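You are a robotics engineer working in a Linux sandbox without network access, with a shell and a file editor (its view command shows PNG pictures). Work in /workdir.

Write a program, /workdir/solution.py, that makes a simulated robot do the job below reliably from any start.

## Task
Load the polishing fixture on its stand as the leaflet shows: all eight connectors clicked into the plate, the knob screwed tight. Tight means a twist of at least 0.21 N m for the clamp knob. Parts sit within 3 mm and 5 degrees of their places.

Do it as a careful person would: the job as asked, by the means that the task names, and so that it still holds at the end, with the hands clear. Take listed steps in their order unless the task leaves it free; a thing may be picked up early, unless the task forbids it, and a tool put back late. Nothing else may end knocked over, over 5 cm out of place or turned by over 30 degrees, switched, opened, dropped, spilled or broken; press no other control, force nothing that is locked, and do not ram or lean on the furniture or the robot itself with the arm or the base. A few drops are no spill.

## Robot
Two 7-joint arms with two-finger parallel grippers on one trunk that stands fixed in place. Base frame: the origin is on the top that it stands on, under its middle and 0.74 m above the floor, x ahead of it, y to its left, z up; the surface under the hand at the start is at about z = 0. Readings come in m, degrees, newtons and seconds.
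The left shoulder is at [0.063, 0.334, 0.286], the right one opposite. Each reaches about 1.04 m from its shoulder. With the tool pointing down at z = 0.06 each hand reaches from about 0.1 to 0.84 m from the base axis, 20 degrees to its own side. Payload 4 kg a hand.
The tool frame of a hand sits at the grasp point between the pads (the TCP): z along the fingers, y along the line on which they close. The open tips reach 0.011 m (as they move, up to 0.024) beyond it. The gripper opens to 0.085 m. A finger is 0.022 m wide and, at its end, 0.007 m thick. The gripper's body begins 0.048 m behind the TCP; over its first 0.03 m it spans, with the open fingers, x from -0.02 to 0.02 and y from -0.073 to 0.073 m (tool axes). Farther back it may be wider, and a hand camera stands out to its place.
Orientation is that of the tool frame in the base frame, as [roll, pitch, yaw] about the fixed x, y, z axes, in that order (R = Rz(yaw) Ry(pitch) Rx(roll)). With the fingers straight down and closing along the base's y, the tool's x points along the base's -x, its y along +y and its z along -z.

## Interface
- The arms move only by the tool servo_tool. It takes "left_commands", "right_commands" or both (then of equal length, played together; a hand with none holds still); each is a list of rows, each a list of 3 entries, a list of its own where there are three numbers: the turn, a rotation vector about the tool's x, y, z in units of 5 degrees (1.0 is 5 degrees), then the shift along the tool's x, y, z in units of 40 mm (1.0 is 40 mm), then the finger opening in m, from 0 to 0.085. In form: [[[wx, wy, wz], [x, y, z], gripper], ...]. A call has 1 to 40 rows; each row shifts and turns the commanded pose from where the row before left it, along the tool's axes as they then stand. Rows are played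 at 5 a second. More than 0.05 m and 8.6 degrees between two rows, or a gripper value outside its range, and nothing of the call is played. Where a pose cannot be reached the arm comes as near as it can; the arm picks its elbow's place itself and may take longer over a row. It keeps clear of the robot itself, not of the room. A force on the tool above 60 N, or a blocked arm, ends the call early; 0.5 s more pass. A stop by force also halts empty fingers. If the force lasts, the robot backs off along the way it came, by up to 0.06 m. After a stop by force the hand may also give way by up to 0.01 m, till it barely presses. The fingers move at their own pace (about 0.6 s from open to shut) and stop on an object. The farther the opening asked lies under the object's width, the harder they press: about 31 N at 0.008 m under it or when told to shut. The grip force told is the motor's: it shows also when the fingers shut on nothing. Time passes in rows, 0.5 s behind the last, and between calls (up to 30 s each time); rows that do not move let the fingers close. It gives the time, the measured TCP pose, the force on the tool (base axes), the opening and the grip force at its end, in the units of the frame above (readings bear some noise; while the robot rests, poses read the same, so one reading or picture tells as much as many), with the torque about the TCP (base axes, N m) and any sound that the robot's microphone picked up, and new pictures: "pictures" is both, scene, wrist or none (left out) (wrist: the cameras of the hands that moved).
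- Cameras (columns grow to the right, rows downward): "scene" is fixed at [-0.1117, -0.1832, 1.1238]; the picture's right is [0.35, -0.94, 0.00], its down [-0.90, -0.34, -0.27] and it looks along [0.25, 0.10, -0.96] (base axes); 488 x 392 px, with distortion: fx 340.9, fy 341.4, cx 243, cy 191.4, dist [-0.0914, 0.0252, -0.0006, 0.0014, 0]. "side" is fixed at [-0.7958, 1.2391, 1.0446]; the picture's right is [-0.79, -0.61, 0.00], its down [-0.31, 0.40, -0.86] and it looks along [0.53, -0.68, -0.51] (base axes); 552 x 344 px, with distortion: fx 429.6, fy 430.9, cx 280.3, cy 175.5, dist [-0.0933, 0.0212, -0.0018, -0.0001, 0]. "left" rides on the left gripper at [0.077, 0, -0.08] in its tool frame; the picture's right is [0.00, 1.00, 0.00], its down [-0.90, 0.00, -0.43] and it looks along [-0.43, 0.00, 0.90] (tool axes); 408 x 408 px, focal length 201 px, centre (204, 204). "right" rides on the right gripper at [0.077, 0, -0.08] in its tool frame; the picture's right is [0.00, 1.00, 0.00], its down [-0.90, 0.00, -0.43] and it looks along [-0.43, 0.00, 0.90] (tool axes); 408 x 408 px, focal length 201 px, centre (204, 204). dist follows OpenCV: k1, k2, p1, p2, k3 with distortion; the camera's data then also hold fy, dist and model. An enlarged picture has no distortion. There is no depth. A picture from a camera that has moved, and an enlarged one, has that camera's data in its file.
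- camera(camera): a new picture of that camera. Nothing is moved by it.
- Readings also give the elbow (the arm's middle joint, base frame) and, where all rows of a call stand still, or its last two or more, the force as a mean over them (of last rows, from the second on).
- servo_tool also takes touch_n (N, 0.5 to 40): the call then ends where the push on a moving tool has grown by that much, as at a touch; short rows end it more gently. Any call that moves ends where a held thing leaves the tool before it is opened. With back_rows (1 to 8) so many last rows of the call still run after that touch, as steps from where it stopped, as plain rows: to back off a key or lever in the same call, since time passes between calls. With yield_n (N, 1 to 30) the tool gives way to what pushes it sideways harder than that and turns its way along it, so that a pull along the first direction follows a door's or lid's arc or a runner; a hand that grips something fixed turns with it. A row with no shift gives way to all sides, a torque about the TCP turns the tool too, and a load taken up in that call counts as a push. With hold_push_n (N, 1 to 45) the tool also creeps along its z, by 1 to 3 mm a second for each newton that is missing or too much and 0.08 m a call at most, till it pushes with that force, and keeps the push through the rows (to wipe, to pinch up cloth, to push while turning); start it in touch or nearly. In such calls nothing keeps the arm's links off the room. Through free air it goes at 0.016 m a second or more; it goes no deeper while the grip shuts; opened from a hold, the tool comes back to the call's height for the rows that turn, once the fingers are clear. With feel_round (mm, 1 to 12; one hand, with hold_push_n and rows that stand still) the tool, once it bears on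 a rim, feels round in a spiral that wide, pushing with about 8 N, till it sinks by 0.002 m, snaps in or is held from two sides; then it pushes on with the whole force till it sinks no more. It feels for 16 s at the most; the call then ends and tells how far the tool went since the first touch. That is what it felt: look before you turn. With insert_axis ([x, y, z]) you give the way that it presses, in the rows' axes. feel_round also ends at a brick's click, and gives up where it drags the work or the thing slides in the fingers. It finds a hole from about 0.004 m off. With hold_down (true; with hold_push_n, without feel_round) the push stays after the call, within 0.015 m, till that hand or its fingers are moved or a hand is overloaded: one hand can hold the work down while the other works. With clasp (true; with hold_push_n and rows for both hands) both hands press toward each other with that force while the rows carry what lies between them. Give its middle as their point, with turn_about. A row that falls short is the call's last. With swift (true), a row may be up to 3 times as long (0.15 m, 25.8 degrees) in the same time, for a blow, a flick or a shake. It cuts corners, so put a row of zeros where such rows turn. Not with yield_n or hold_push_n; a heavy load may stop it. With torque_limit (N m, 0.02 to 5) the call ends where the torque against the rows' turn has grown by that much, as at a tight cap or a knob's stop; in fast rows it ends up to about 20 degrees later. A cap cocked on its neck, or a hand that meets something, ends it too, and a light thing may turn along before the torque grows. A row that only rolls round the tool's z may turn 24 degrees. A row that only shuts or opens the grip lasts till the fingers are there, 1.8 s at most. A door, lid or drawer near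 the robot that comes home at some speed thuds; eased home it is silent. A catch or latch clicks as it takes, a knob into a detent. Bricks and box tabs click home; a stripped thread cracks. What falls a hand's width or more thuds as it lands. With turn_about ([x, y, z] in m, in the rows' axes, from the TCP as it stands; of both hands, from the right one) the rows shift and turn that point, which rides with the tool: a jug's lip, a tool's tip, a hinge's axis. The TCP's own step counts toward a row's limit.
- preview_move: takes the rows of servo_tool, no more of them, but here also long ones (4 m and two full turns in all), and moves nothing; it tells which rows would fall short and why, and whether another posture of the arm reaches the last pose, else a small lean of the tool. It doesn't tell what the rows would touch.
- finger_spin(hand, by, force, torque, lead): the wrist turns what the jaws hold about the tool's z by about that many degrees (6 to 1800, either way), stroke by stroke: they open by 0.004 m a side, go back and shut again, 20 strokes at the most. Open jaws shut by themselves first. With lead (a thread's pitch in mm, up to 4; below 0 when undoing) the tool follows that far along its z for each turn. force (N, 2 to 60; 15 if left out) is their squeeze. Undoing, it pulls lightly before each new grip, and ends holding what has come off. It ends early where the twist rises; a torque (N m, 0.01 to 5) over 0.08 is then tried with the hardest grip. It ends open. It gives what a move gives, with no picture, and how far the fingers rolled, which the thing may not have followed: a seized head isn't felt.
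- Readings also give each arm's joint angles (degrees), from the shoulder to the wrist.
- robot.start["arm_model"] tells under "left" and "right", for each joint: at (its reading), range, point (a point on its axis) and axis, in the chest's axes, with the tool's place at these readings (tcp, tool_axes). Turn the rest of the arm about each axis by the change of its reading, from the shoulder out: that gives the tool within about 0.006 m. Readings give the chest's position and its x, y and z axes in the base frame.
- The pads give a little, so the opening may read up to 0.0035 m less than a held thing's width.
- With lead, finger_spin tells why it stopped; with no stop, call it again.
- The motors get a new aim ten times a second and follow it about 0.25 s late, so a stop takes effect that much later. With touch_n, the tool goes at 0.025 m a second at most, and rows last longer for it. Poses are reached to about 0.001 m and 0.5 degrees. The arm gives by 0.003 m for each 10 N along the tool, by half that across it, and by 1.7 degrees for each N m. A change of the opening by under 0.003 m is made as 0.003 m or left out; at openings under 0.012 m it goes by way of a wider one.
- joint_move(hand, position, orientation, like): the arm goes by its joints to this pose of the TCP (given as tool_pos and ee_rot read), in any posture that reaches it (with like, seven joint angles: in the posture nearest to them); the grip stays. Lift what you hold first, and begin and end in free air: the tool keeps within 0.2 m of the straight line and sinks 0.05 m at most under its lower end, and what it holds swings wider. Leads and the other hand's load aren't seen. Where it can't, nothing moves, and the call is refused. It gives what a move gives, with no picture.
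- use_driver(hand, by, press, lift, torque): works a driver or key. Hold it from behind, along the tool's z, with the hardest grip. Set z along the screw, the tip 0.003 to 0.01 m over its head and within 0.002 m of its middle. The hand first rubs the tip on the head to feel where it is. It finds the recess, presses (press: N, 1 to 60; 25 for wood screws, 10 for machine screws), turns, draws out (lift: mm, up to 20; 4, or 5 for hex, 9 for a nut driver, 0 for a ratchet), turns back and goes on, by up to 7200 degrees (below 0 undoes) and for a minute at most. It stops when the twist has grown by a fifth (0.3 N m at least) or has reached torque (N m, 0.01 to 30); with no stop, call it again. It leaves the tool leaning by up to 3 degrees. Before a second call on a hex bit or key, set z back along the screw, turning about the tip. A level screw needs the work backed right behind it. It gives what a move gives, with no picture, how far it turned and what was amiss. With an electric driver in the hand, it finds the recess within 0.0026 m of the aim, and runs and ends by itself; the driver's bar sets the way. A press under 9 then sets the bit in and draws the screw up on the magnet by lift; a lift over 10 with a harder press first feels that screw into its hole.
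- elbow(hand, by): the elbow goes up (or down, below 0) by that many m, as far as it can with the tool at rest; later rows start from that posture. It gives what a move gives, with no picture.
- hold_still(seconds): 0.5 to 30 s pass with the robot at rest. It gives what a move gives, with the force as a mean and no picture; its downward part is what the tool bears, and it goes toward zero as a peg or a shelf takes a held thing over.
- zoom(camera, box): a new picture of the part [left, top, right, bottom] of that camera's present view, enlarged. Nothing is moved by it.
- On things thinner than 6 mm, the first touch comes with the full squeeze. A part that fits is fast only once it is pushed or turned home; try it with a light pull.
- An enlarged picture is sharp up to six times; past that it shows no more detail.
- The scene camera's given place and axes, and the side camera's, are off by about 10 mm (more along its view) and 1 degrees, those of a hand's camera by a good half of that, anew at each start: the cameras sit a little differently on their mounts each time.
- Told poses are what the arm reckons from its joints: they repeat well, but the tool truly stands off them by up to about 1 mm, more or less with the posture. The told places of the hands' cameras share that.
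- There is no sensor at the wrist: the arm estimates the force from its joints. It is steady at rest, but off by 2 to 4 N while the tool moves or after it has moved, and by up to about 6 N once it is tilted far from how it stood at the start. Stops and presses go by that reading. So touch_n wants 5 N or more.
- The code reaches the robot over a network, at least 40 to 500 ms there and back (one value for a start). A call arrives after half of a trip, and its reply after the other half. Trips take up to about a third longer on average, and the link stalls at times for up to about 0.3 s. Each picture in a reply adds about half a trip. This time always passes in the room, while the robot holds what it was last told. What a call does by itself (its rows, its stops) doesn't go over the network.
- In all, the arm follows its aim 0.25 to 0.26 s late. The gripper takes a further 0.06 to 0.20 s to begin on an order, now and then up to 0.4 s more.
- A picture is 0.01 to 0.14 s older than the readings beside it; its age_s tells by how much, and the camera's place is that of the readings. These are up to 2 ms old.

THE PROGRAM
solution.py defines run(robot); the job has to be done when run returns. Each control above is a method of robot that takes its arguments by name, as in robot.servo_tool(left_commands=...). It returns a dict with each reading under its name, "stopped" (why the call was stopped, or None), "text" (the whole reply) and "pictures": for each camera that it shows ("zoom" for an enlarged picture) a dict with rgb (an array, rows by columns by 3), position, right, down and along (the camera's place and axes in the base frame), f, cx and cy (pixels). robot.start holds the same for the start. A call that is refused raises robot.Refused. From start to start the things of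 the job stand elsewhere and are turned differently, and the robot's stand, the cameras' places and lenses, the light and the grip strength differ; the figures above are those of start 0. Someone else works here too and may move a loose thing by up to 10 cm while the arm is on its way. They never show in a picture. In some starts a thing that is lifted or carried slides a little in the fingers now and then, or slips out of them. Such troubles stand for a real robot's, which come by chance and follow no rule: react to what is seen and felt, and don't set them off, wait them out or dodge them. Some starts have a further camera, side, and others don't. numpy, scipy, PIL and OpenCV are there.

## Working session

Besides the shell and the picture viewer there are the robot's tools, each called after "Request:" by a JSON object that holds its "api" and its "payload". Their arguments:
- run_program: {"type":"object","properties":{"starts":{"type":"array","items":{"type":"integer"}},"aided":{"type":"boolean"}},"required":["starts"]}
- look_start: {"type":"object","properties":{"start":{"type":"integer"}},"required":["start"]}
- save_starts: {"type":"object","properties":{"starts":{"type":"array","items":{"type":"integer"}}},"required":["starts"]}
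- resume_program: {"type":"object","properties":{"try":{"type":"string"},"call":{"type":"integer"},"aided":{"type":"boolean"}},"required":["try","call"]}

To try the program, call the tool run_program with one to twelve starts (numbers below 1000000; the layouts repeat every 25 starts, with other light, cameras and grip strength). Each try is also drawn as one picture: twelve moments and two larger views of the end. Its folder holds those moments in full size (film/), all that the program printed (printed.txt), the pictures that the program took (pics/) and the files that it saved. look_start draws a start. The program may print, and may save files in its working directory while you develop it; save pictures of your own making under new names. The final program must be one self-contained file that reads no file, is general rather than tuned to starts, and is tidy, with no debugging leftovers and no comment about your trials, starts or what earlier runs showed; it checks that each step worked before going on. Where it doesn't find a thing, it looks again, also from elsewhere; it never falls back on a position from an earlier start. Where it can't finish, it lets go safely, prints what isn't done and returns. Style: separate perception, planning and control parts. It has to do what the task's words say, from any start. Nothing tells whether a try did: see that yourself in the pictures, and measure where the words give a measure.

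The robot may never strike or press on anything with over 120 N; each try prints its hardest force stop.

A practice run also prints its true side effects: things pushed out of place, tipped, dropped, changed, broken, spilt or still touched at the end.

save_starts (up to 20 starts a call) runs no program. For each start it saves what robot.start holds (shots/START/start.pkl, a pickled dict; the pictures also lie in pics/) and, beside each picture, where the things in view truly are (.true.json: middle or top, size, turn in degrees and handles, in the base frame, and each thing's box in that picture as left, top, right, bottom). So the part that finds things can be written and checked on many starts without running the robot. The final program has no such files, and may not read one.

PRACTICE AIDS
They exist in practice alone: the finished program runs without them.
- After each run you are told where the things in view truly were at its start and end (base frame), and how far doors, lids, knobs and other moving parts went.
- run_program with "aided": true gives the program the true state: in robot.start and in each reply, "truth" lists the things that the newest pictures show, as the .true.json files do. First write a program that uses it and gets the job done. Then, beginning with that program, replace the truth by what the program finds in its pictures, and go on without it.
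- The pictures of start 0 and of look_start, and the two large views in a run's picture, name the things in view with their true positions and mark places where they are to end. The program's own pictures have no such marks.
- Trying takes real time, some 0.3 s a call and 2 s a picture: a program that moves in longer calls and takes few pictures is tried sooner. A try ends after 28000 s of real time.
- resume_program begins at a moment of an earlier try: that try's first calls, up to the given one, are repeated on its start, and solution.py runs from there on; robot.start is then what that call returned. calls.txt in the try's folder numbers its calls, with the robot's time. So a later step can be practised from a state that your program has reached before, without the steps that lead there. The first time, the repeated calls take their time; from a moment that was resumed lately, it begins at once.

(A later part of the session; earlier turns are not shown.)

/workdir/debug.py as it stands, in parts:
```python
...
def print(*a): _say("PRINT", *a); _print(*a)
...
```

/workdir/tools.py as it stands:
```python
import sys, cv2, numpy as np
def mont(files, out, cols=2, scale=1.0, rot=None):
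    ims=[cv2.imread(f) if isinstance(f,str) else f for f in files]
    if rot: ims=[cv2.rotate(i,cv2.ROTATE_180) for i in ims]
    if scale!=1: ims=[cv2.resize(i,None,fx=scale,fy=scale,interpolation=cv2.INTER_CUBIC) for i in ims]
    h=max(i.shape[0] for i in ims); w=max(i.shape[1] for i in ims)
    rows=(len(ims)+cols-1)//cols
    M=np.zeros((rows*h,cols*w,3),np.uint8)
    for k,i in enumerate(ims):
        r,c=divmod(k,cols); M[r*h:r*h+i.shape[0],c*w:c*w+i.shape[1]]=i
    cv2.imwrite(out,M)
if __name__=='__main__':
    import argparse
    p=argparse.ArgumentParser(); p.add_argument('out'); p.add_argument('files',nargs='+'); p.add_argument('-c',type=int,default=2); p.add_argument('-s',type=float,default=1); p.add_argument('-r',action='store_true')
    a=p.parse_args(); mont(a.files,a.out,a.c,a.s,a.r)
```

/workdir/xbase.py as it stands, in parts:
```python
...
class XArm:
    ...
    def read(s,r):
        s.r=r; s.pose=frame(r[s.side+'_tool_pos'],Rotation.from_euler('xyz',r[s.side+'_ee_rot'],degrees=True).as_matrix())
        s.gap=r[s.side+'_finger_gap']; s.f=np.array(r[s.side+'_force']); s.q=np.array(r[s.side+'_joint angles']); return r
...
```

Request:
{"api": "run_program", "payload": {"starts": [20,21,22,23,24,131,132,133,134,135,136,137], "aided": false}}

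```text
start 20: the program ran to its end; ended at 851 s after 460 calls; force stops 0; side effects: none; picture: runs/047_start20/film.png
truly, at the start (base frame, m): polishing plate middle [0.297, -0.007, 0.047], turned -30.0 degrees; boot guide middle [0.377, 0.188, 0.015], turned -13.0 degrees; large ring weight middle [0.136, -0.441, 0.007], turned -66.0 degrees; small ring weight middle [0.143, -0.604, 0.007], turned -23.0 degrees; cured connector middle [0.229, -0.363, 0.036], turned -96.0 degrees; cured connector middle [0.224, -0.405, 0.036], turned -96.0 degrees; cured connector middle [0.22, -0.447, 0.036], turned -96.0 degrees; cured connector middle [0.216, -0.489, 0.036], turned -96.0 degrees; cured connector middle [0.334, -0.336, 0.036], turned -97.0 degrees; cured connector middle [0.329, -0.378, 0.036], turned -97.0 degrees; cured connector middle [0.324, -0.42, 0.036], turned -97.0 degrees; cured connector middle [0.318, -0.461, 0.036], turned -97.0 degrees; clamp knob middle [0.091, -0.057, 0.009], turned 163.0 degrees; leaflet middle [0.534, -0.291, 0.133], turned -85.0 degrees; far connector holder middle [0.326, -0.399, 0.009], turned -97.0 degrees; near connector holder middle [0.222, -0.426, 0.009], turned -96.0 degrees
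truly, at the end (base frame, m): polishing plate middle [0.255, -0.2, 0.077], turned -89.0 degrees; boot guide middle [0.255, -0.2, 0.073], turned -89.0 degrees; large ring weight middle [0.255, -0.201, 0.094], turned -81.0 degrees; small ring weight middle [0.256, -0.201, 0.108], turned 147.0 degrees; cured connector middle [0.237, -0.245, 0.061], turned 91.0 degrees; cured connector middle [0.211, -0.219, 0.061], turned -89.0 degrees; cured connector middle [0.211, -0.182, 0.061], turned 91.0 degrees; cured connector middle [0.236, -0.156, 0.061], turned 91.0 degrees; cured connector middle [0.273, -0.156, 0.061], turned -89.0 degrees; cured connector middle [0.274, -0.245, 0.061], turned -89.0 degrees; cured connector middle [0.3, -0.218, 0.061], turned -89.0 degrees; cured connector middle [0.299, -0.182, 0.061], turned -89.0 degrees; clamp knob middle [0.255, -0.2, 0.124], turned 45.0 degrees
Setback: the connector slipped out.
Setback: the boot guide doesn't go down.
Setback: the boot guide has slid in the fingers.
Setback: the small ring weight slipped out.
The fixture is loaded and the knob is tight.

start 21: the program ran to its end; ended at 633 s after 325 calls; force stops 0; side effects: none; picture: runs/047_start21/film.png
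truly, at the start (base frame, m): polishing plate middle [0.205, 0.194, 0.047], turned -69.0 degrees; boot guide middle [0.402, 0.28, 0.015], turned -90.0 degrees; large ring weight middle [0.016, -0.169, 0.007], turned -27.0 degrees; small ring weight middle [0.308, -0.397, 0.007], turned -7.0 degrees; cured connector middle [0.114, -0.074, 0.036], turned -62.0 degrees; cured connector middle [0.134, -0.111, 0.036], turned -62.0 degrees; cured connector middle [0.154, -0.148, 0.036], turned -62.0 degrees; cured connector middle [0.173, -0.185, 0.036], turned -62.0 degrees; cured connector middle [0.351, -0.115, 0.036], turned -90.0 degrees; cured connector middle [0.351, -0.157, 0.036], turned -90.0 degrees; cured connector middle [0.351, -0.199, 0.036], turned -90.0 degrees; cured connector middle [0.351, -0.241, 0.036], turned -90.0 degrees; clamp knob middle [0.354, 0.023, 0.009], turned 50.0 degrees; leaflet middle [0.544, -0.08, 0.133], turned -106.0 degrees; far connector holder middle [0.351, -0.178, 0.009], turned -90.0 degrees
truly, at the end (base frame, m): polishing plate middle [0.255, 0.0, 0.077], turned -89.0 degrees; boot guide middle [0.255, 0.0, 0.073], turned -134.0 degrees; large ring weight middle [0.255, 0.0, 0.094], turned 4.0 degrees; small ring weight middle [0.255, 0.0, 0.108], turned -50.0 degrees; cured connector middle [0.237, -0.044, 0.061], turned -89.0 degrees; cured connector middle [0.236, 0.044, 0.061], turned 91.0 degrees; cured connector middle [0.21, 0.018, 0.061], turned 90.0 degrees; cured connector middle [0.211, -0.019, 0.061], turned -90.0 degrees; cured connector middle [0.274, -0.044, 0.061], turned -89.0 degrees; cured connector middle [0.299, -0.018, 0.061], turned -89.0 degrees; cured connector middle [0.299, 0.019, 0.061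], turned -89.0 degrees; cured connector middle [0.273, 0.045, 0.061], turned -89.0 degrees; clamp knob middle [0.255, 0.0, 0.124], turned 10.0 degrees
Setback: the large ring weight has slid in the fingers.
The fixture is loaded and the knob is tight.

start 22: the program ran to its end; ended at 721 s after 373 calls; force stops 0; side effects: none; picture: runs/047_start22/film.png
truly, at the start (base frame, m): polishing plate middle [0.21, 0.181, 0.047], turned -80.0 degrees; boot guide middle [0.22, 0.41, 0.015], turned -125.0 degrees; large ring weight middle [0.299, -0.222, 0.007], turned -22.0 degrees; small ring weight middle [0.241, -0.341, 0.007], turned 61.0 degrees; cured connector middle [0.055, -0.08, 0.036], turned -76.0 degrees; cured connector middle [0.065, -0.121, 0.036], turned -76.0 degrees; cured connector middle [0.075, -0.162, 0.036], turned -76.0 degrees; cured connector middle [0.086, -0.202, 0.036], turned -76.0 degrees; cured connector middle [0.217, -0.124, 0.036], turned -91.0 degrees; cured connector middle [0.216, -0.166, 0.036], turned -91.0 degrees; cured connector middle [0.215, -0.208, 0.036], turned -91.0 degrees; cured connector middle [0.215, -0.25, 0.036], turned -91.0 degrees; clamp knob middle [0.059, 0.192, 0.009], turned 39.0 degrees; leaflet middle [0.447, 0.053, 0.133], turned -97.0 degrees; far connector holder middle [0.216, -0.187, 0.009], turned -91.0 degrees
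truly, at the end (base frame, m): polishing plate middle [0.155, 0.0, 0.077], turned -89.0 degrees; boot guide middle [0.154, 0.0, 0.073], turned -134.0 degrees; large ring weight middle [0.155, 0.0, 0.094], turned 9.0 degrees; small ring weight middle [0.155, 0.001, 0.108], turned 107.0 degrees; cured connector middle [0.136, 0.044, 0.061], turned -89.0 degrees; cured connector middle [0.11, 0.018, 0.061], turned -90.0 degrees; cured connector middle [0.111, -0.019, 0.061], turned -89.0 degrees; cured connector middle [0.137, -0.044, 0.061], turned 91.0 degrees; cured connector middle [0.174, -0.044, 0.061], turned -89.0 degrees; clamp knob middle [0.155, 0.0, 0.124], turned -7.0 degrees
Setback: the fingers didn't close on the large ring weight.
Setback: something was moved.
Setback: the small ring weight has slid in the fingers.
The fixture is loaded and the knob is tight.

start 23: the program ran to its end; ended at 693 s after 353 calls; force stops 0; side effects: none; picture: runs/047_start23/film.png
truly, at the start (base frame, m): polishing plate middle [0.036, -0.169, 0.047], turned 140.0 degrees; boot guide middle [-0.07, 0.16, 0.015], turned 38.0 degrees; large ring weight middle [0.451, -0.442, 0.007], turned 176.0 degrees; small ring weight middle [0.369, -0.158, 0.007], turned 116.0 degrees; cured connector middle [0.162, -0.262, 0.036], turned -45.0 degrees; cured connector middle [0.192, -0.292, 0.036], turned -45.0 degrees; cured connector middle [0.222, -0.322, 0.036], turned -45.0 degrees; cured connector middle [0.251, -0.352, 0.036], turned -45.0 degrees; cured connector middle [0.254, -0.246, 0.036], turned -16.0 degrees; cured connector middle [0.294, -0.257, 0.036], turned -16.0 degrees; cured connector middle [0.335, -0.269, 0.036],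 turned -16.0 degrees; cured connector middle [0.375, -0.28, 0.036], turned -16.0 degrees; clamp knob middle [0.296, -0.032, 0.009], turned 107.0 degrees; leaflet middle [0.414, 0.08, 0.133], turned -38.0 degrees; far connector holder middle [0.315, -0.263, 0.009], turned -16.0 degrees; leaflet middle [0.676, 0.28, 0.133], turned 135.0 degrees
truly, at the end (base frame, m): polishing plate middle [0.18, -0.103, 0.077], turned 136.0 degrees; boot guide middle [0.18, -0.103, 0.073], turned -43.0 degrees; large ring weight middle [0.181, -0.103, 0.094], turned -62.0 degrees; small ring weight middle [0.181, -0.103, 0.108], turned 148.0 degrees; cured connector middle [0.137, -0.122, 0.061], turned 136.0 degrees; cured connector middle [0.163, -0.148, 0.061], turned -44.0 degrees; cured connector middle [0.2, -0.147, 0.061], turned -44.0 degrees; cured connector middle [0.136, -0.086, 0.061], turned -44.0 degrees; cured connector middle [0.161, -0.059, 0.061], turned -43.0 degrees; cured connector middle [0.225, -0.12, 0.061], turned -44.0 degrees; clamp knob middle [0.18, -0.103, 0.124], turned 96.0 degrees
Setback: a joint move was refused: it found no way there; nothing moved.
Setback: a joint move was refused: it found no way there; nothing moved.
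Setback: a joint move was refused: it found no way there; nothing moved.
Setback: a joint move was refused: it found no way there; nothing moved.
Setback: a joint move was refused: it found no way there; nothing moved.
Setback: a joint move was refused: it found no way there; nothing moved.
Setback: a joint move was refused: it found no way there; nothing moved.
Setback: a joint move was refused: it found no way there; nothing moved.
Setback: a joint move was refused: it found no way there; nothing moved.
Setback: a joint move was refused: it found no way there; nothing moved.
Setback: a joint move was refused: it found no way there; nothing moved.
Setback: a joint move was refused: it found no way there; nothing moved.
The fixture is loaded and the knob is tight.

start 24: the program ran to its end; ended at 673 s after 348 calls; force stops 0; side effects: none; picture: runs/047_start24/film.png
truly, at the start (base frame, m): polishing plate middle [0.198, 0.231, 0.047], turned -76.0 degrees; boot guide middle [0.144, 0.482, 0.015], turned 50.0 degrees; large ring weight middle [0.028, -0.206, 0.007], turned -94.0 degrees; small ring weight middle [0.424, -0.216, 0.007], turned -89.0 degrees; cured connector middle [0.157, -0.111, 0.036], turned -109.0 degrees; cured connector middle [0.144, -0.151, 0.036], turned -109.0 degrees; cured connector middle [0.13, -0.191, 0.036], turned -109.0 degrees; cured connector middle [0.116, -0.23, 0.036], turned -109.0 degrees; cured connector middle [0.227, -0.14, 0.036], turned -76.0 degrees; cured connector middle [0.237, -0.181, 0.036], turned -76.0 degrees; cured connector middle [0.247, -0.222, 0.036], turned -76.0 degrees; cured connector middle [0.257, -0.263, 0.036], turned -76.0 degrees; clamp knob middle [0.307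, 0.37, 0.009], turned -153.0 degrees; leaflet middle [0.445, 0.084, 0.133], turned -97.0 degrees; far connector holder middle [0.242, -0.202, 0.009], turned -76.0 degrees; near connector holder middle [0.137, -0.171, 0.009], turned -109.0 degrees
truly, at the end (base frame, m): polishing plate middle [0.205, 0.05, 0.077], turned -91.0 degrees; boot guide middle [0.205, 0.05, 0.073], turned -46.0 degrees; large ring weight middle [0.204, 0.05, 0.094], turned -95.0 degrees; small ring weight middle [0.205, 0.051, 0.108], turned -61.0 degrees; cured connector middle [0.187, 0.095, 0.061], turned -90.0 degrees; cured connector middle [0.161, 0.069, 0.061], turned -90.0 degrees; cured connector middle [0.16, 0.032, 0.061], turned -91.0 degrees; cured connector middle [0.186, 0.006, 0.061], turned 89.0 degrees; cured connector middle [0.249, 0.068, 0.061], turned -90.0 degrees; cured connector middle [0.224, 0.094, 0.061], turned -91.0 degrees; cured connector middle [0.249, 0.031, 0.061], turned -91.0 degrees; cured connector middle [0.223, 0.006, 0.061], turned -91.0 degrees; clamp knob middle [0.205, 0.05, 0.124], turned 55.0 degrees
Setback: the fingers didn't close on the boot guide.
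Setback: the boot guide isn't seen in its place.
The fixture is loaded and the knob is tight.

start 131: the program ran to its end; ended at 612 s after 319 calls; force stops 0; side effects: none; picture: runs/047_start131/film.png
truly, at the start (base frame, m): polishing plate middle [0.13, 0.156, 0.047], turned 132.0 degrees; boot guide middle [0.246, 0.357, 0.015], turned -15.0 degrees; large ring weight middle [0.208, -0.377, 0.007], turned -161.0 degrees; small ring weight middle [0.363, -0.374, 0.007], turned -147.0 degrees; cured connector middle [0.161, -0.044, 0.036], turned -88.0 degrees; cured connector middle [0.163, -0.086, 0.036], turned -88.0 degrees; cured connector middle [0.164, -0.128, 0.036], turned -88.0 degrees; cured connector middle [0.165, -0.17, 0.036], turned -88.0 degrees; cured connector middle [0.232, -0.13, 0.036], turned -84.0 degrees; cured connector middle [0.237, -0.172, 0.036], turned -84.0 degrees; cured connector middle [0.241, -0.214, 0.036], turned -84.0 degrees; cured connector middle [0.246, -0.255, 0.036], turned -84.0 degrees; clamp knob middle [0.361, 0.319, 0.009], turned 71.0 degrees; leaflet middle [0.501, -0.012, 0.133], turned -79.0 degrees; far connector holder middle [0.239, -0.193, 0.009], turned -84.0 degrees
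truly, at the end (base frame, m): polishing plate middle [0.255, 0.0, 0.077], turned 91.0 degrees; boot guide middle [0.255, 0.0, 0.073], turned -44.0 degrees; large ring weight middle [0.254, 0.0, 0.094], turned 170.0 degrees; small ring weight middle [0.254, 0.0, 0.108], turned -73.0 degrees; cured connector middle [0.236, 0.044, 0.061], turned -89.0 degrees; cured connector middle [0.21, 0.017, 0.061], turned -89.0 degrees; cured connector middle [0.211, -0.02, 0.061], turned -88.0 degrees; cured connector middle [0.238, -0.045, 0.061], turned -89.0 degrees; cured connector middle [0.272, 0.045, 0.061], turned -89.0 degrees; cured connector middle [0.299, 0.019, 0.061], turned -89.0 degrees; cured connector middle [0.275, -0.044, 0.061], turned -88.0 degrees; cured connector middle [0.3, -0.017, 0.061], turned -88.0 degrees; clamp knob middle [0.255, 0.0, 0.124], turned -55.0 degrees
The fixture is loaded and the knob is tight.

start 132: the program ran to its end; ended at 791 s after 420 calls; force stops 0; side effects: none; picture: runs/047_start132/film.png
truly, at the start (base frame, m): polishing plate middle [0.243, 0.027, 0.047], turned -50.0 degrees; boot guide middle [0.358, 0.27, 0.015], turned 83.0 degrees; large ring weight middle [0.214, -0.611, 0.007], turned 75.0 degrees; small ring weight middle [0.422, -0.524, 0.007], turned 133.0 degrees; cured connector middle [0.284, -0.377, 0.036], turned -75.0 degrees; cured connector middle [0.295, -0.418, 0.036], turned -75.0 degrees; cured connector middle [0.306, -0.458, 0.036], turned -75.0 degrees; cured connector middle [0.317, -0.499, 0.036], turned -75.0 degrees; clamp knob middle [0.442, 0.014, 0.009], turned 85.0 degrees; leaflet middle [0.462, -0.242, 0.133], turned -92.0 degrees; far connector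 holder middle [0.3, -0.438, 0.009], turned -75.0 degrees
truly, at the end (base frame, m): polishing plate middle [0.255, -0.2, 0.077], turned -90.0 degrees; boot guide middle [0.255, -0.201, 0.073], turned 45.0 degrees; large ring weight middle [0.256, -0.201, 0.094], turned 135.0 degrees; small ring weight middle [0.256, -0.201, 0.108], turned 178.0 degrees; cured connector middle [0.237, -0.156, 0.061], turned 89.0 degrees; cured connector middle [0.274, -0.156, 0.061], turned -90.0 degrees; cured connector middle [0.299, -0.182, 0.061], turned 90.0 degrees; clamp knob middle [0.255, -0.2, 0.124], turned 64.0 degrees
Setback: the polishing plate isn't seen in its place.
Setback: the connector has slid in the fingers.
The fixture is loaded and the knob is tight.

start 133: the program ran to its end; ended at 651 s after 353 calls; force stops 0; side effects: none; picture: runs/047_start133/film.png
truly, at the start (base frame, m): polishing plate middle [0.226, 0.262, 0.047], turned 19.0 degrees; boot guide middle [0.221, 0.451, 0.015], turned -124.0 degrees; large ring weight middle [0.18, -0.367, 0.007], turned -35.0 degrees; small ring weight middle [0.202, -0.273, 0.007], turned -104.0 degrees; cured connector middle [0.05, -0.091, 0.036], turned -64.0 degrees; cured connector middle [0.069, -0.129, 0.036], turned -64.0 degrees; cured connector middle [0.087, -0.167, 0.036], turned -64.0 degrees; cured connector middle [0.105, -0.204, 0.036], turned -64.0 degrees; cured connector middle [0.281, -0.078, 0.036], turned -76.0 degrees; cured connector middle [0.291, -0.119, 0.036], turned -76.0 degrees; cured connector middle [0.301, -0.16, 0.036], turned -76.0 degrees; cured connector middle [0.311, -0.2, 0.036], turned -76.0 degrees; clamp knob middle [0.343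, 0.092, 0.009], turned 58.0 degrees; leaflet middle [0.494, 0.073, 0.133], turned -91.0 degrees; far connector holder middle [0.296, -0.139, 0.009], turned -76.0 degrees
truly, at the end (base frame, m): polishing plate middle [0.205, 0.05, 0.077], turned 92.0 degrees; boot guide middle [0.204, 0.05, 0.073], turned -133.0 degrees; large ring weight middle [0.205, 0.05, 0.094], turned -75.0 degrees; small ring weight middle [0.204, 0.05, 0.108], turned -58.0 degrees; cured connector middle [0.188, 0.005, 0.061], turned -89.0 degrees; cured connector middle [0.185, 0.094, 0.061], turned -88.0 degrees; cured connector middle [0.161, 0.031, 0.061], turned -88.0 degrees; cured connector middle [0.16, 0.067, 0.061], turned 91.0 degrees; cured connector middle [0.222, 0.095, 0.061], turned -88.0 degrees; cured connector middle [0.225, 0.006, 0.061], turned -88.0 degrees; cured connector middle [0.249, 0.07, 0.061], turned -88.0 degrees; cured connector middle [0.25, 0.033, 0.061], turned -88.0 degrees; clamp knob middle [0.205, 0.05, 0.124], turned 10.0 degrees
The fixture is loaded and the knob is tight.

start 134: the program ran to its end; ended at 824 s after 360 calls; force stops 0; side effects: none; picture: runs/047_start134/film.png
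truly, at the start (base frame, m): polishing plate middle [0.134, 0.16, 0.047], turned 169.0 degrees; boot guide middle [0.2, 0.346, 0.015], turned -107.0 degrees; large ring weight middle [0.293, -0.432, 0.007], turned 73.0 degrees; small ring weight middle [0.39, -0.367, 0.007], turned 52.0 degrees; cured connector middle [0.213, -0.15, 0.036], turned -117.0 degrees; cured connector middle [0.194, -0.188, 0.036], turned -117.0 degrees; cured connector middle [0.176, -0.225, 0.036], turned -117.0 degrees; cured connector middle [0.157, -0.263, 0.036], turned -117.0 degrees; cured connector middle [0.33, -0.122, 0.036], turned -81.0 degrees; cured connector middle [0.337, -0.164, 0.036], turned -81.0 degrees; cured connector middle [0.343, -0.205, 0.036], turned -81.0 degrees; cured connector middle [0.35, -0.246, 0.036], turned -81.0 degrees; clamp knob middle [0.474, 0.192, 0.009], turned -5.0 degrees; leaflet middle [0.491, -0.064, 0.133], turned -89.0 degrees; far connector holder middle [0.34, -0.184, 0.009], turned -81.0 degrees; near connector holder middle [0.185, -0.207, 0.009], turned -117.0 degrees
truly, at the end (base frame, m): polishing plate middle [0.255, 0.0, 0.077], turned 90.0 degrees; boot guide middle [0.255, 0.0, 0.073], turned -45.0 degrees; large ring weight middle [0.255, 0.0, 0.095], turned 120.0 degrees; small ring weight middle [0.255, 0.0, 0.108], turned 98.0 degrees; cured connector middle [0.211, -0.018, 0.061], turned -90.0 degrees; cured connector middle [0.237, 0.044, 0.061], turned -91.0 degrees; cured connector middle [0.211, 0.018, 0.061], turned 90.0 degrees; cured connector middle [0.273, -0.045, 0.061], turned -90.0 degrees; cured connector middle [0.299, -0.019, 0.061], turned -91.0 degrees; cured connector middle [0.299, 0.018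, 0.061], turned -89.0 degrees; cured connector middle [0.274, 0.044, 0.061], turned -90.0 degrees; clamp knob middle [0.255, 0.0, 0.124], turned -121.0 degrees
Setback: the fingers didn't close on the large ring weight.
Setback: something was moved.
The fixture is loaded and the knob is tight.

start 135: the program ran to its end; ended at 870 s after 340 calls; force stops 0; side effects: none; picture: runs/047_start135/film.png
truly, at the start (base frame, m): polishing plate middle [0.253, 0.1, 0.047], turned 54.0 degrees; boot guide middle [0.464, 0.261, 0.015], turned -41.0 degrees; large ring weight middle [0.221, -0.52, 0.007], turned -100.0 degrees; small ring weight middle [0.31, -0.533, 0.007], turned -156.0 degrees; cured connector middle [0.157, -0.245, 0.036], turned -87.0 degrees; cured connector middle [0.159, -0.287, 0.036], turned -87.0 degrees; cured connector middle [0.162, -0.329, 0.036], turned -87.0 degrees; cured connector middle [0.164, -0.371, 0.036], turned -87.0 degrees; cured connector middle [0.357, -0.252, 0.036], turned -95.0 degrees; cured connector middle [0.353, -0.294, 0.036], turned -95.0 degrees; cured connector middle [0.349, -0.335, 0.036], turned -95.0 degrees; cured connector middle [0.345, -0.377, 0.036], turned -95.0 degrees; clamp knob middle [0.362, -0.074, 0.009], turned 102.0 degrees; leaflet middle [0.505, -0.159, 0.133], turned -87.0 degrees; far connector holder middle [0.351, -0.314, 0.009], turned -95.0 degrees; leaflet middle [0.876, -0.18, 0.133], turned 90.0 degrees
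truly, at the end (base frame, m): polishing plate middle [0.255, -0.1, 0.077], turned 91.0 degrees; boot guide middle [0.255, -0.1, 0.073], turned -134.0 degrees; large ring weight middle [0.255, -0.1, 0.094], turned -79.0 degrees; small ring weight middle [0.255, -0.1, 0.108], turned -79.0 degrees; cured connector middle [0.238, -0.145, 0.061], turned -89.0 degrees; cured connector middle [0.21, -0.083, 0.061], turned 91.0 degrees; cured connector middle [0.211, -0.119, 0.061], turned 91.0 degrees; cured connector middle [0.236, -0.056, 0.061], turned 91.0 degrees; cured connector middle [0.3, -0.117, 0.061], turned -88.0 degrees; cured connector middle [0.273, -0.055, 0.061], turned -89.0 degrees; cured connector middle [0.274, -0.144, 0.061], turned -89.0 degrees; cured connector middle [0.299, -0.081, 0.061], turned 91.0 degrees; clamp knob middle [0.255, -0.1, 0.124], turned 105.0 degrees
The fixture is loaded and the knob is tight.

start 136: the program ran to its end; ended at 631 s after 314 calls; force stops 0; side effects: none; picture: runs/047_start136/film.png
truly, at the start (base frame, m): polishing plate middle [0.183, 0.195, 0.047], turned 92.0 degrees; boot guide middle [0.231, 0.401, 0.015], turned 153.0 degrees; large ring weight middle [0.302, -0.396, 0.007], turned -81.0 degrees; small ring weight middle [0.047, -0.129, 0.007], turned -53.0 degrees; cured connector middle [0.212, -0.124, 0.036], turned -85.0 degrees; cured connector middle [0.215, -0.166, 0.036], turned -85.0 degrees; cured connector middle [0.218, -0.208, 0.036], turned -85.0 degrees; cured connector middle [0.222, -0.25, 0.036], turned -85.0 degrees; cured connector middle [0.312, -0.121, 0.036], turned -69.0 degrees; cured connector middle [0.327, -0.16, 0.036], turned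 -69.0 degrees; cured connector middle [0.343, -0.2, 0.036], turned -69.0 degrees; cured connector middle [0.358, -0.239, 0.036], turned -69.0 degrees; clamp knob middle [0.366, 0.227, 0.009], turned -37.0 degrees; leaflet middle [0.523, -0.08, 0.133], turned -89.0 degrees; far connector holder middle [0.335, -0.18, 0.009], turned -69.0 degrees; near connector holder middle [0.217, -0.187, 0.009], turned -85.0 degrees
truly, at the end (base frame, m): polishing plate middle [0.255, 0.0, 0.077], turned 90.0 degrees; boot guide middle [0.255, 0.0, 0.073], turned 136.0 degrees; large ring weight middle [0.255, 0.0, 0.094], turned -121.0 degrees; small ring weight middle [0.254, 0.0, 0.108], turned -23.0 degrees; cured connector middle [0.237, -0.044, 0.061], turned -89.0 degrees; cured connector middle [0.236, 0.044, 0.061], turned -90.0 degrees; cured connector middle [0.211, -0.019, 0.061], turned 91.0 degrees; cured connector middle [0.211, 0.018, 0.061], turned -90.0 degrees; cured connector middle [0.274, -0.044, 0.061], turned -89.0 degrees; cured connector middle [0.3, -0.018, 0.061], turned -89.0 degrees; cured connector middle [0.273, 0.045, 0.061], turned -89.0 degrees; cured connector middle [0.299, 0.019, 0.061], turned -90.0 degrees; clamp knob middle [0.255, 0.0, 0.124], turned -139.0 degrees
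The fixture is loaded and the knob is tight.

start 137: the program ran to its end; ended at 650 s after 350 calls; force stops 0; side effects: none; picture: runs/047_start137/film.png
truly, at the start (base frame, m): polishing plate middle [0.157, 0.157, 0.047], turned 98.0 degrees; boot guide middle [0.289, 0.404, 0.015], turned -150.0 degrees; large ring weight middle [0.146, -0.43, 0.007], turned -143.0 degrees; small ring weight middle [0.089, -0.182, 0.007], turned -167.0 degrees; cured connector middle [0.223, -0.156, 0.036], turned -88.0 degrees; cured connector middle [0.225, -0.198, 0.036], turned -88.0 degrees; cured connector middle [0.226, -0.24, 0.036], turned -88.0 degrees; cured connector middle [0.227, -0.282, 0.036], turned -88.0 degrees; cured connector middle [0.356, -0.171, 0.036], turned -99.0 degrees; cured connector middle [0.349, -0.212, 0.036], turned -99.0 degrees; cured connector middle [0.342, -0.254, 0.036], turned -99.0 degrees; cured connector middle [0.336, -0.295, 0.036], turned -99.0 degrees; clamp knob middle [0.375, 0.077, 0.009], turned 122.0 degrees; leaflet middle [0.524, -0.051, 0.133], turned -91.0 degrees; far connector holder middle [0.346, -0.233, 0.009], turned -99.0 degrees; near connector holder middle [0.225, -0.219, 0.009], turned -88.0 degrees
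truly, at the end (base frame, m): polishing plate middle [0.255, 0.0, 0.077], turned 91.0 degrees; boot guide middle [0.255, 0.0, 0.073], turned 90.0 degrees; large ring weight middle [0.255, 0.0, 0.094], turned -121.0 degrees; small ring weight middle [0.255, 0.0, 0.108], turned -105.0 degrees; cured connector middle [0.236, 0.044, 0.061], turned -89.0 degrees; cured connector middle [0.211, -0.019, 0.061], turned -89.0 degrees; cured connector middle [0.237, -0.044, 0.061], turned -89.0 degrees; cured connector middle [0.21, 0.018, 0.061], turned -89.0 degrees; cured connector middle [0.299, -0.017, 0.061], turned -89.0 degrees; cured connector middle [0.272, 0.045, 0.061], turned -89.0 degrees; cured connector middle [0.299, 0.019, 0.061], turned -89.0 degrees; cured connector middle [0.274, -0.044, 0.061], turned -89.0 degrees; clamp knob middle [0.255, 0.0, 0.124], turned 96.0 degrees
Setback: the fingers didn't close on the large ring weight.
Setback: something was moved.
The fixture is loaded and the knob is tight.
```

```bash
cd /workdir; ls runs/047_start22 runs/047_start22/film; head -5 runs/047_start22/calls.txt | cut -c1-250; grep -n "finger_spin" runs/047_start22/calls.txt | cut -c1-300; ls runs/047_start22/pics | wc -l; ls runs/047_start22/pics | tail -8
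```

```text
runs/047_start22:
calls.txt
film
film.png
pics
printed.txt
solution.py

runs/047_start22/film:
00_0s.png
01_14s.png
02_50s.png
03_72s.png
04_113s.png
05_143s.png
06_202s.png
07_251s.png
08_357s.png
09_448s.png
10_659s.png
11_721s.png
1 0.1 s zoom
2 0.4 s zoom
3 3.3 s camera
4 6.0 s zoom
5 6.3 s zoom
366:366 596.3 s finger_spin
367:367 658.6 s finger_spin
368:368 711.0 s finger_spin
246
397_zoom.json
397_zoom.png
402_zoom.json
402_zoom.png
405_zoom.json
405_zoom.png
417_zoom.json
417_zoom.png
```

View /workdir/runs/047_start132/film.png

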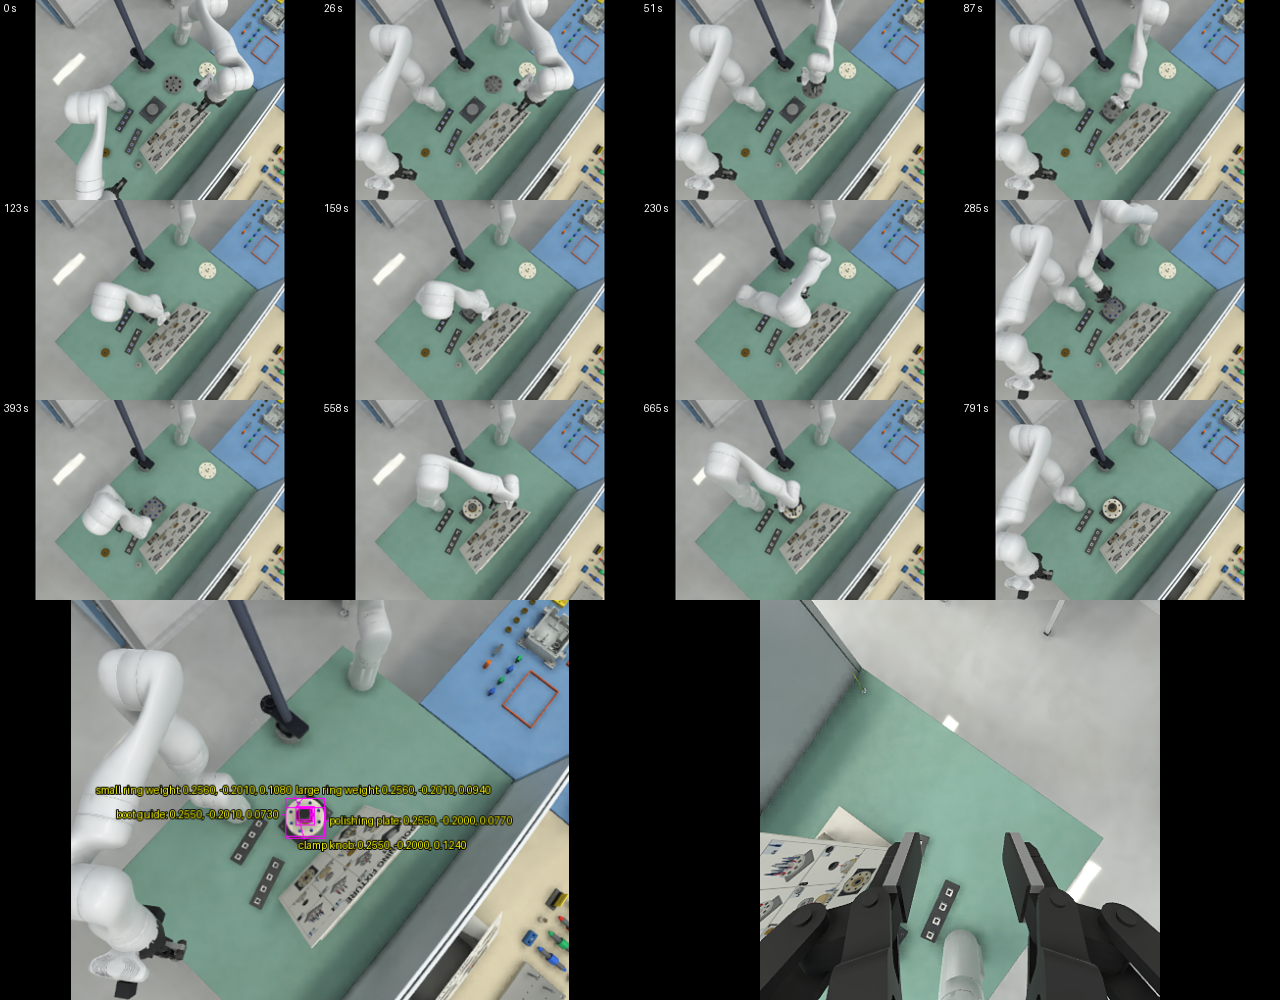

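```bash
cd /workdir && cat > fin.py <<'E'
import sys,glob,json,cv2,numpy as np
from tools import mont
run=sys.argv[1]; back=int(sys.argv[2]); ims=[]
for s in sys.argv[3:]:
    fs=sorted(glob.glob(f'runs/{run}_start{s}/pics/*_zoom.png'),key=lambda f:int(f.split('/')[-1].split('_')[0]))
    im=cv2.resize(cv2.imread(fs[-back]),(340,340)); cv2.putText(im,s,(4,22),0,.8,(0,255,255),2); ims.append(im)
mont(ims,'v/a.png',4,1)
E
python3 fin.py 047 3 20 21 22 23 24 131 132 133 134 135 136 137; cp v/a.png v/b.png; python3 fin.py 047 1 20 21 22 23 24 131 132 133 134 135 136 137
```

```text
(no output)
```

View /workdir/v/b.png

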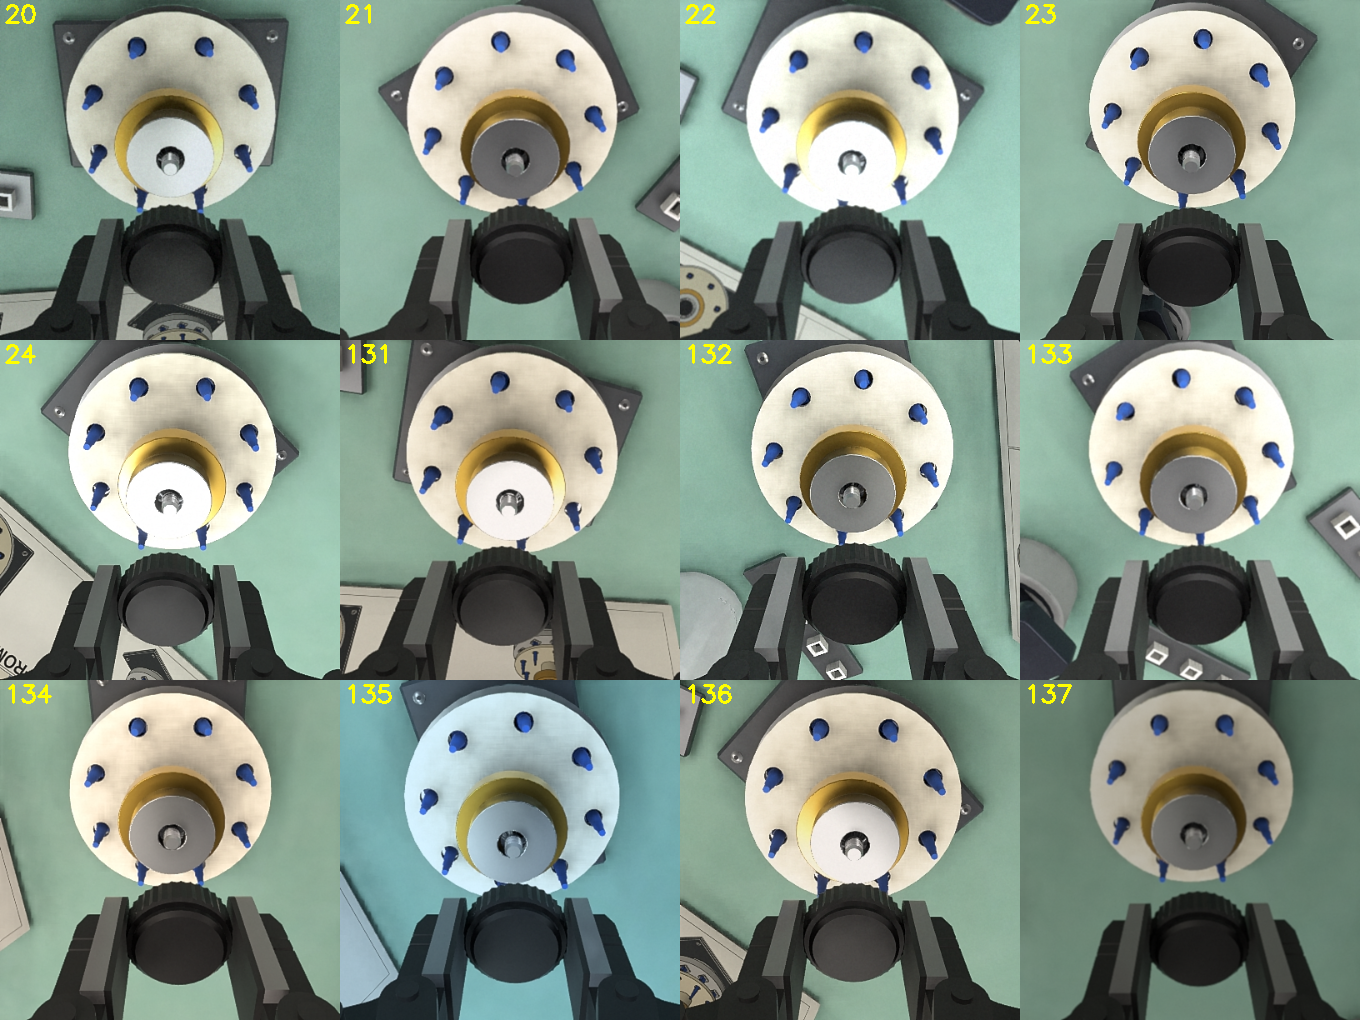

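```bash
cd /workdir && cp solution.py old/solution_047.py
grep -n "joint_move\|efus" runs/047_start23/calls.txt | cut -d: -f2- | awk '{printf "%s(%s)%s  ", $1,$2,(NF>4?" "$5" "$6:"")}'; echo; grep -c . runs/047_start23/calls.txt; grep -h REFUSED runs/046_start19/debug.txt runs/046_start18/debug.txt runs/046_start14/debug.txt | cut -c1-220; grep -c REFUSED runs/04[12]_*/debug.txt | grep -v ':0'
```

```text
21(24.1)  22(27.4)  23(28.3)  32(39.2)  42(51.0)  51(62.1)  67(80.9)  76(91.7)  91(127.6)  100(138.5)  119(159.6)  128(170.6)  141(187.3)  150(198.6)  165(216.2)  174(227.9)  187(244.4)  188(248.0)  189(249.7)  198(260.5)  211(275.7)  212(278.6)  213(281.4)  214(284.3)  215(289.0)  216(291.1)  217(295.2)  218(299.8)  219(303.8)  220(307.0)  221(311.3)  222(314.3)  223(317.4)  224(320.4)  225(325.1)  226(328.0)  235(340.0)  236(345.1)  237(347.6)  238(350.1)  239(354.5)  240(359.2)  256(395.1)  257(398.4)  258(401.8)  259(405.5)  260(408.9)  261(411.0)  270(423.8)  280(437.7)  289(450.0)  299(461.8)  308(473.0)  318(482.8)  327(494.2)  340(690.2)  341(693.2)  
341
[128 t227] REFUSED joint_move it found no way there; nothing moved [ 52.  31. -34. 132. -26. -30. -49.] [165. 185. 158.]
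[129 t227] REFUSED joint_move it found no way there; nothing moved [ 40.  32. -44. 132. -27. -28. -43.] [180. 180. 173.]
[130 t227] REFUSED joint_move it found no way there; nothing moved [ 47.  33. -34. 126. -14. -27. -57.] [202. 227. 180.]
[131 t227] REFUSED joint_move it found no way there; nothing moved [ 56.  31. -24. 132. -15. -33. -58.] [206. 187. 156.]
[365 t562] REFUSED joint_move it found no way there; nothing moved [ 79.  53.   0.  46.  -0.  82. -80.] [ 178. -305.  186.]
[366 t562] REFUSED joint_move it found no way there; nothing moved [ 73.  54. -20.  45.  16.  83. -87.] [ 178. -305.  186.]
[466 t712] REFUSED joint_move it found no way there; nothing moved [ 80.  36.   0. 137.  11. -55.  -2.] [ 110. -227.  169.]
```

View /workdir/runs/047_start23/film.png

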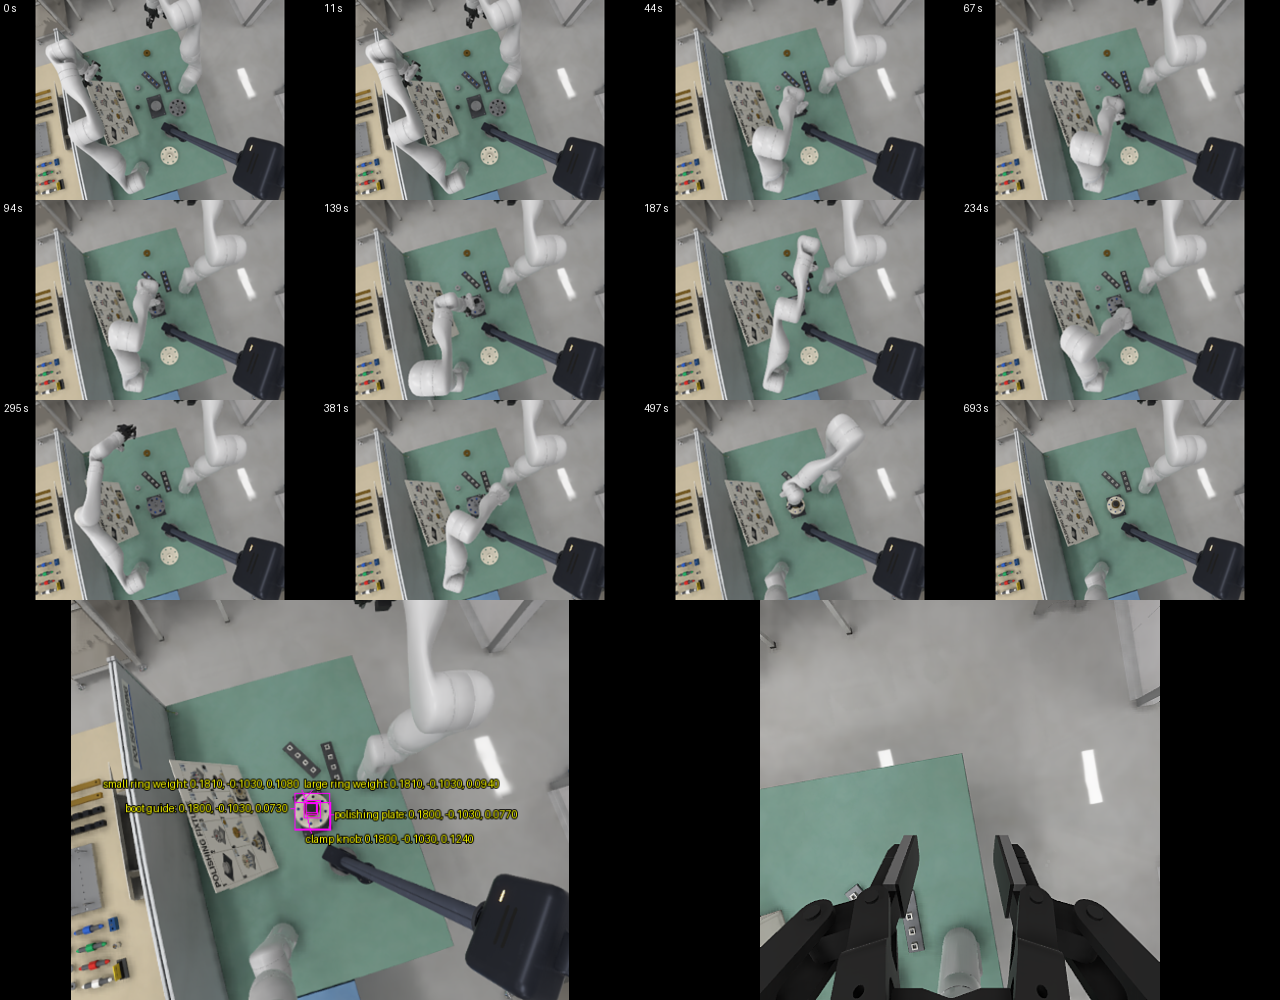

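```bash
cd /workdir && md5sum solution.py old/solution_047.py && cmp solution.py old/solution_047.py && echo identical && wc -l solution.py && python3 -c "import ast;ast.parse(open('solution.py').read());print('parses')" && grep -nE "open\(|pickle|truth|imwrite|\.save\(|np\.load|start[ _]?[0-9]|trial|debug" solution.py | head -20; ls; ls runs 2>/dev/null | tail -5
```

```text
9bc62b675dadc16819e52e5c92f89ec5  solution.py
9bc62b675dadc16819e52e5c92f89ec5  old/solution_047.py
identical
2445 solution.py
parses
base0.py
build.sh
cal0.pkl
cals.pkl
clicks.py
debug.py
debug.txt
dev.py
ed.py
emb.py
exp.py
exp_drag.py
exp_drop2.py
exp_drop3.py
exp_drop4.py
exp_drop5.py
exp_jm.py
fb.py
fin.py
final.py
fit0.py
found.pkl
held_cases.pkl
hv.py
j1.py
j2.py
k1.py
lay.py
lint.py
lv.py
m1.py
m10.py
m11.py
m12.py
m13.py
m14.py
m15.py
m16.py
m17.py
m18.py
m19.py
m2.py
m20.py
m21.py
m22.py
m23.py
m24.py
m25.py
m26.py
m27.py
m28.py
m29.py
m3.py
m30.py
m31.py
m32.py
m33.py
m34.py
m35.py
m36.py
m37.py
m38.py
m39.py
m4.py
m40.py
m41.py
m42.py
m43.py
m5.py
m6.py
m7.py
m8.py
m9.py
mkx.py
mounts.py
old
p1.py
p10.py
p11.py
p2.py
p3.py
p4.py
p5.py
p5a.txt
p5b.txt
p6.py
p7.py
p8.py
p9.py
par0.pkl
pics
runs
s1.py
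s10.py
s11.py
s2.py
s2a.txt
s2b.txt
s3.py
s4.py
s5.py
s6.py
s7.py
s8.py
s9.py
s9a.txt
s9b.txt
shots
show.py
sm.py
solution.py
src
st.py
start0
t.py
t_gap.py
t_q.py
tools.py
v
walls.pkl
xbase.py
047_start20
047_start21
047_start22
047_start23
047_start24
```

```bash
cd /workdir && ls runs | sed -E 's/.*_start//' | sort -n | uniq | tr '\n' ' '; echo; for s in 20 21 22 23 24 131 132 133 134 135 136 137; do echo "== $s"; tail -n 25 runs/047_start$s/printed.txt | cut -c1-160; done
```

```text
0 1 2 3 4 5 6 7 8 9 10 11 12 13 14 15 16 17 18 19 20 21 22 23 24 25 26 27 28 30 31 32 34 36 39 41 50 51 52 53 54 55 56 57 58 59 60 61 62 63 64 65 66 67 68 69 75 76 77 78 79 80 81 82 83 84 85 86 87 88 89 90 91 92 93 94 100 101 102 103 104 105 106 107 108 109 110 111 112 113 114 115 116 117 118 119 125 126 127 128 129 130 131 132 133 134 135 136 137 
== 20
Setback: the connector slipped out.
Setback: the boot guide doesn't go down.
Setback: the boot guide has slid in the fingers.
Setback: the small ring weight slipped out.
The fixture is loaded and the knob is tight.
== 21
Setback: the large ring weight has slid in the fingers.
The fixture is loaded and the knob is tight.
== 22
Setback: the fingers didn't close on the large ring weight.
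Setback: something was moved.
Setback: the small ring weight has slid in the fingers.
The fixture is loaded and the knob is tight.
== 23
Setback: a joint move was refused: it found no way there; nothing moved.
Setback: a joint move was refused: it found no way there; nothing moved.
Setback: a joint move was refused: it found no way there; nothing moved.
Setback: a joint move was refused: it found no way there; nothing moved.
Setback: a joint move was refused: it found no way there; nothing moved.
Setback: a joint move was refused: it found no way there; nothing moved.
Setback: a joint move was refused: it found no way there; nothing moved.
Setback: a joint move was refused: it found no way there; nothing moved.
Setback: a joint move was refused: it found no way there; nothing moved.
Setback: a joint move was refused: it found no way there; nothing moved.
Setback: a joint move was refused: it found no way there; nothing moved.
Setback: a joint move was refused: it found no way there; nothing moved.
The fixture is loaded and the knob is tight.
== 24
Setback: the fingers didn't close on the boot guide.
Setback: the boot guide isn't seen in its place.
The fixture is loaded and the knob is tight.
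== 131
The fixture is loaded and the knob is tight.
== 132
Setback: the polishing plate isn't seen in its place.
Setback: the connector has slid in the fingers.
The fixture is loaded and the knob is tight.
== 133
The fixture is loaded and the knob is tight.
== 134
Setback: the fingers didn't close on the large ring weight.
Setback: something was moved.
The fixture is loaded and the knob is tight.
== 135
The fixture is loaded and the knob is tight.
== 136
The fixture is loaded and the knob is tight.
== 137
Setback: the fingers didn't close on the large ring weight.
Setback: something was moved.
The fixture is loaded and the knob is tight.
```

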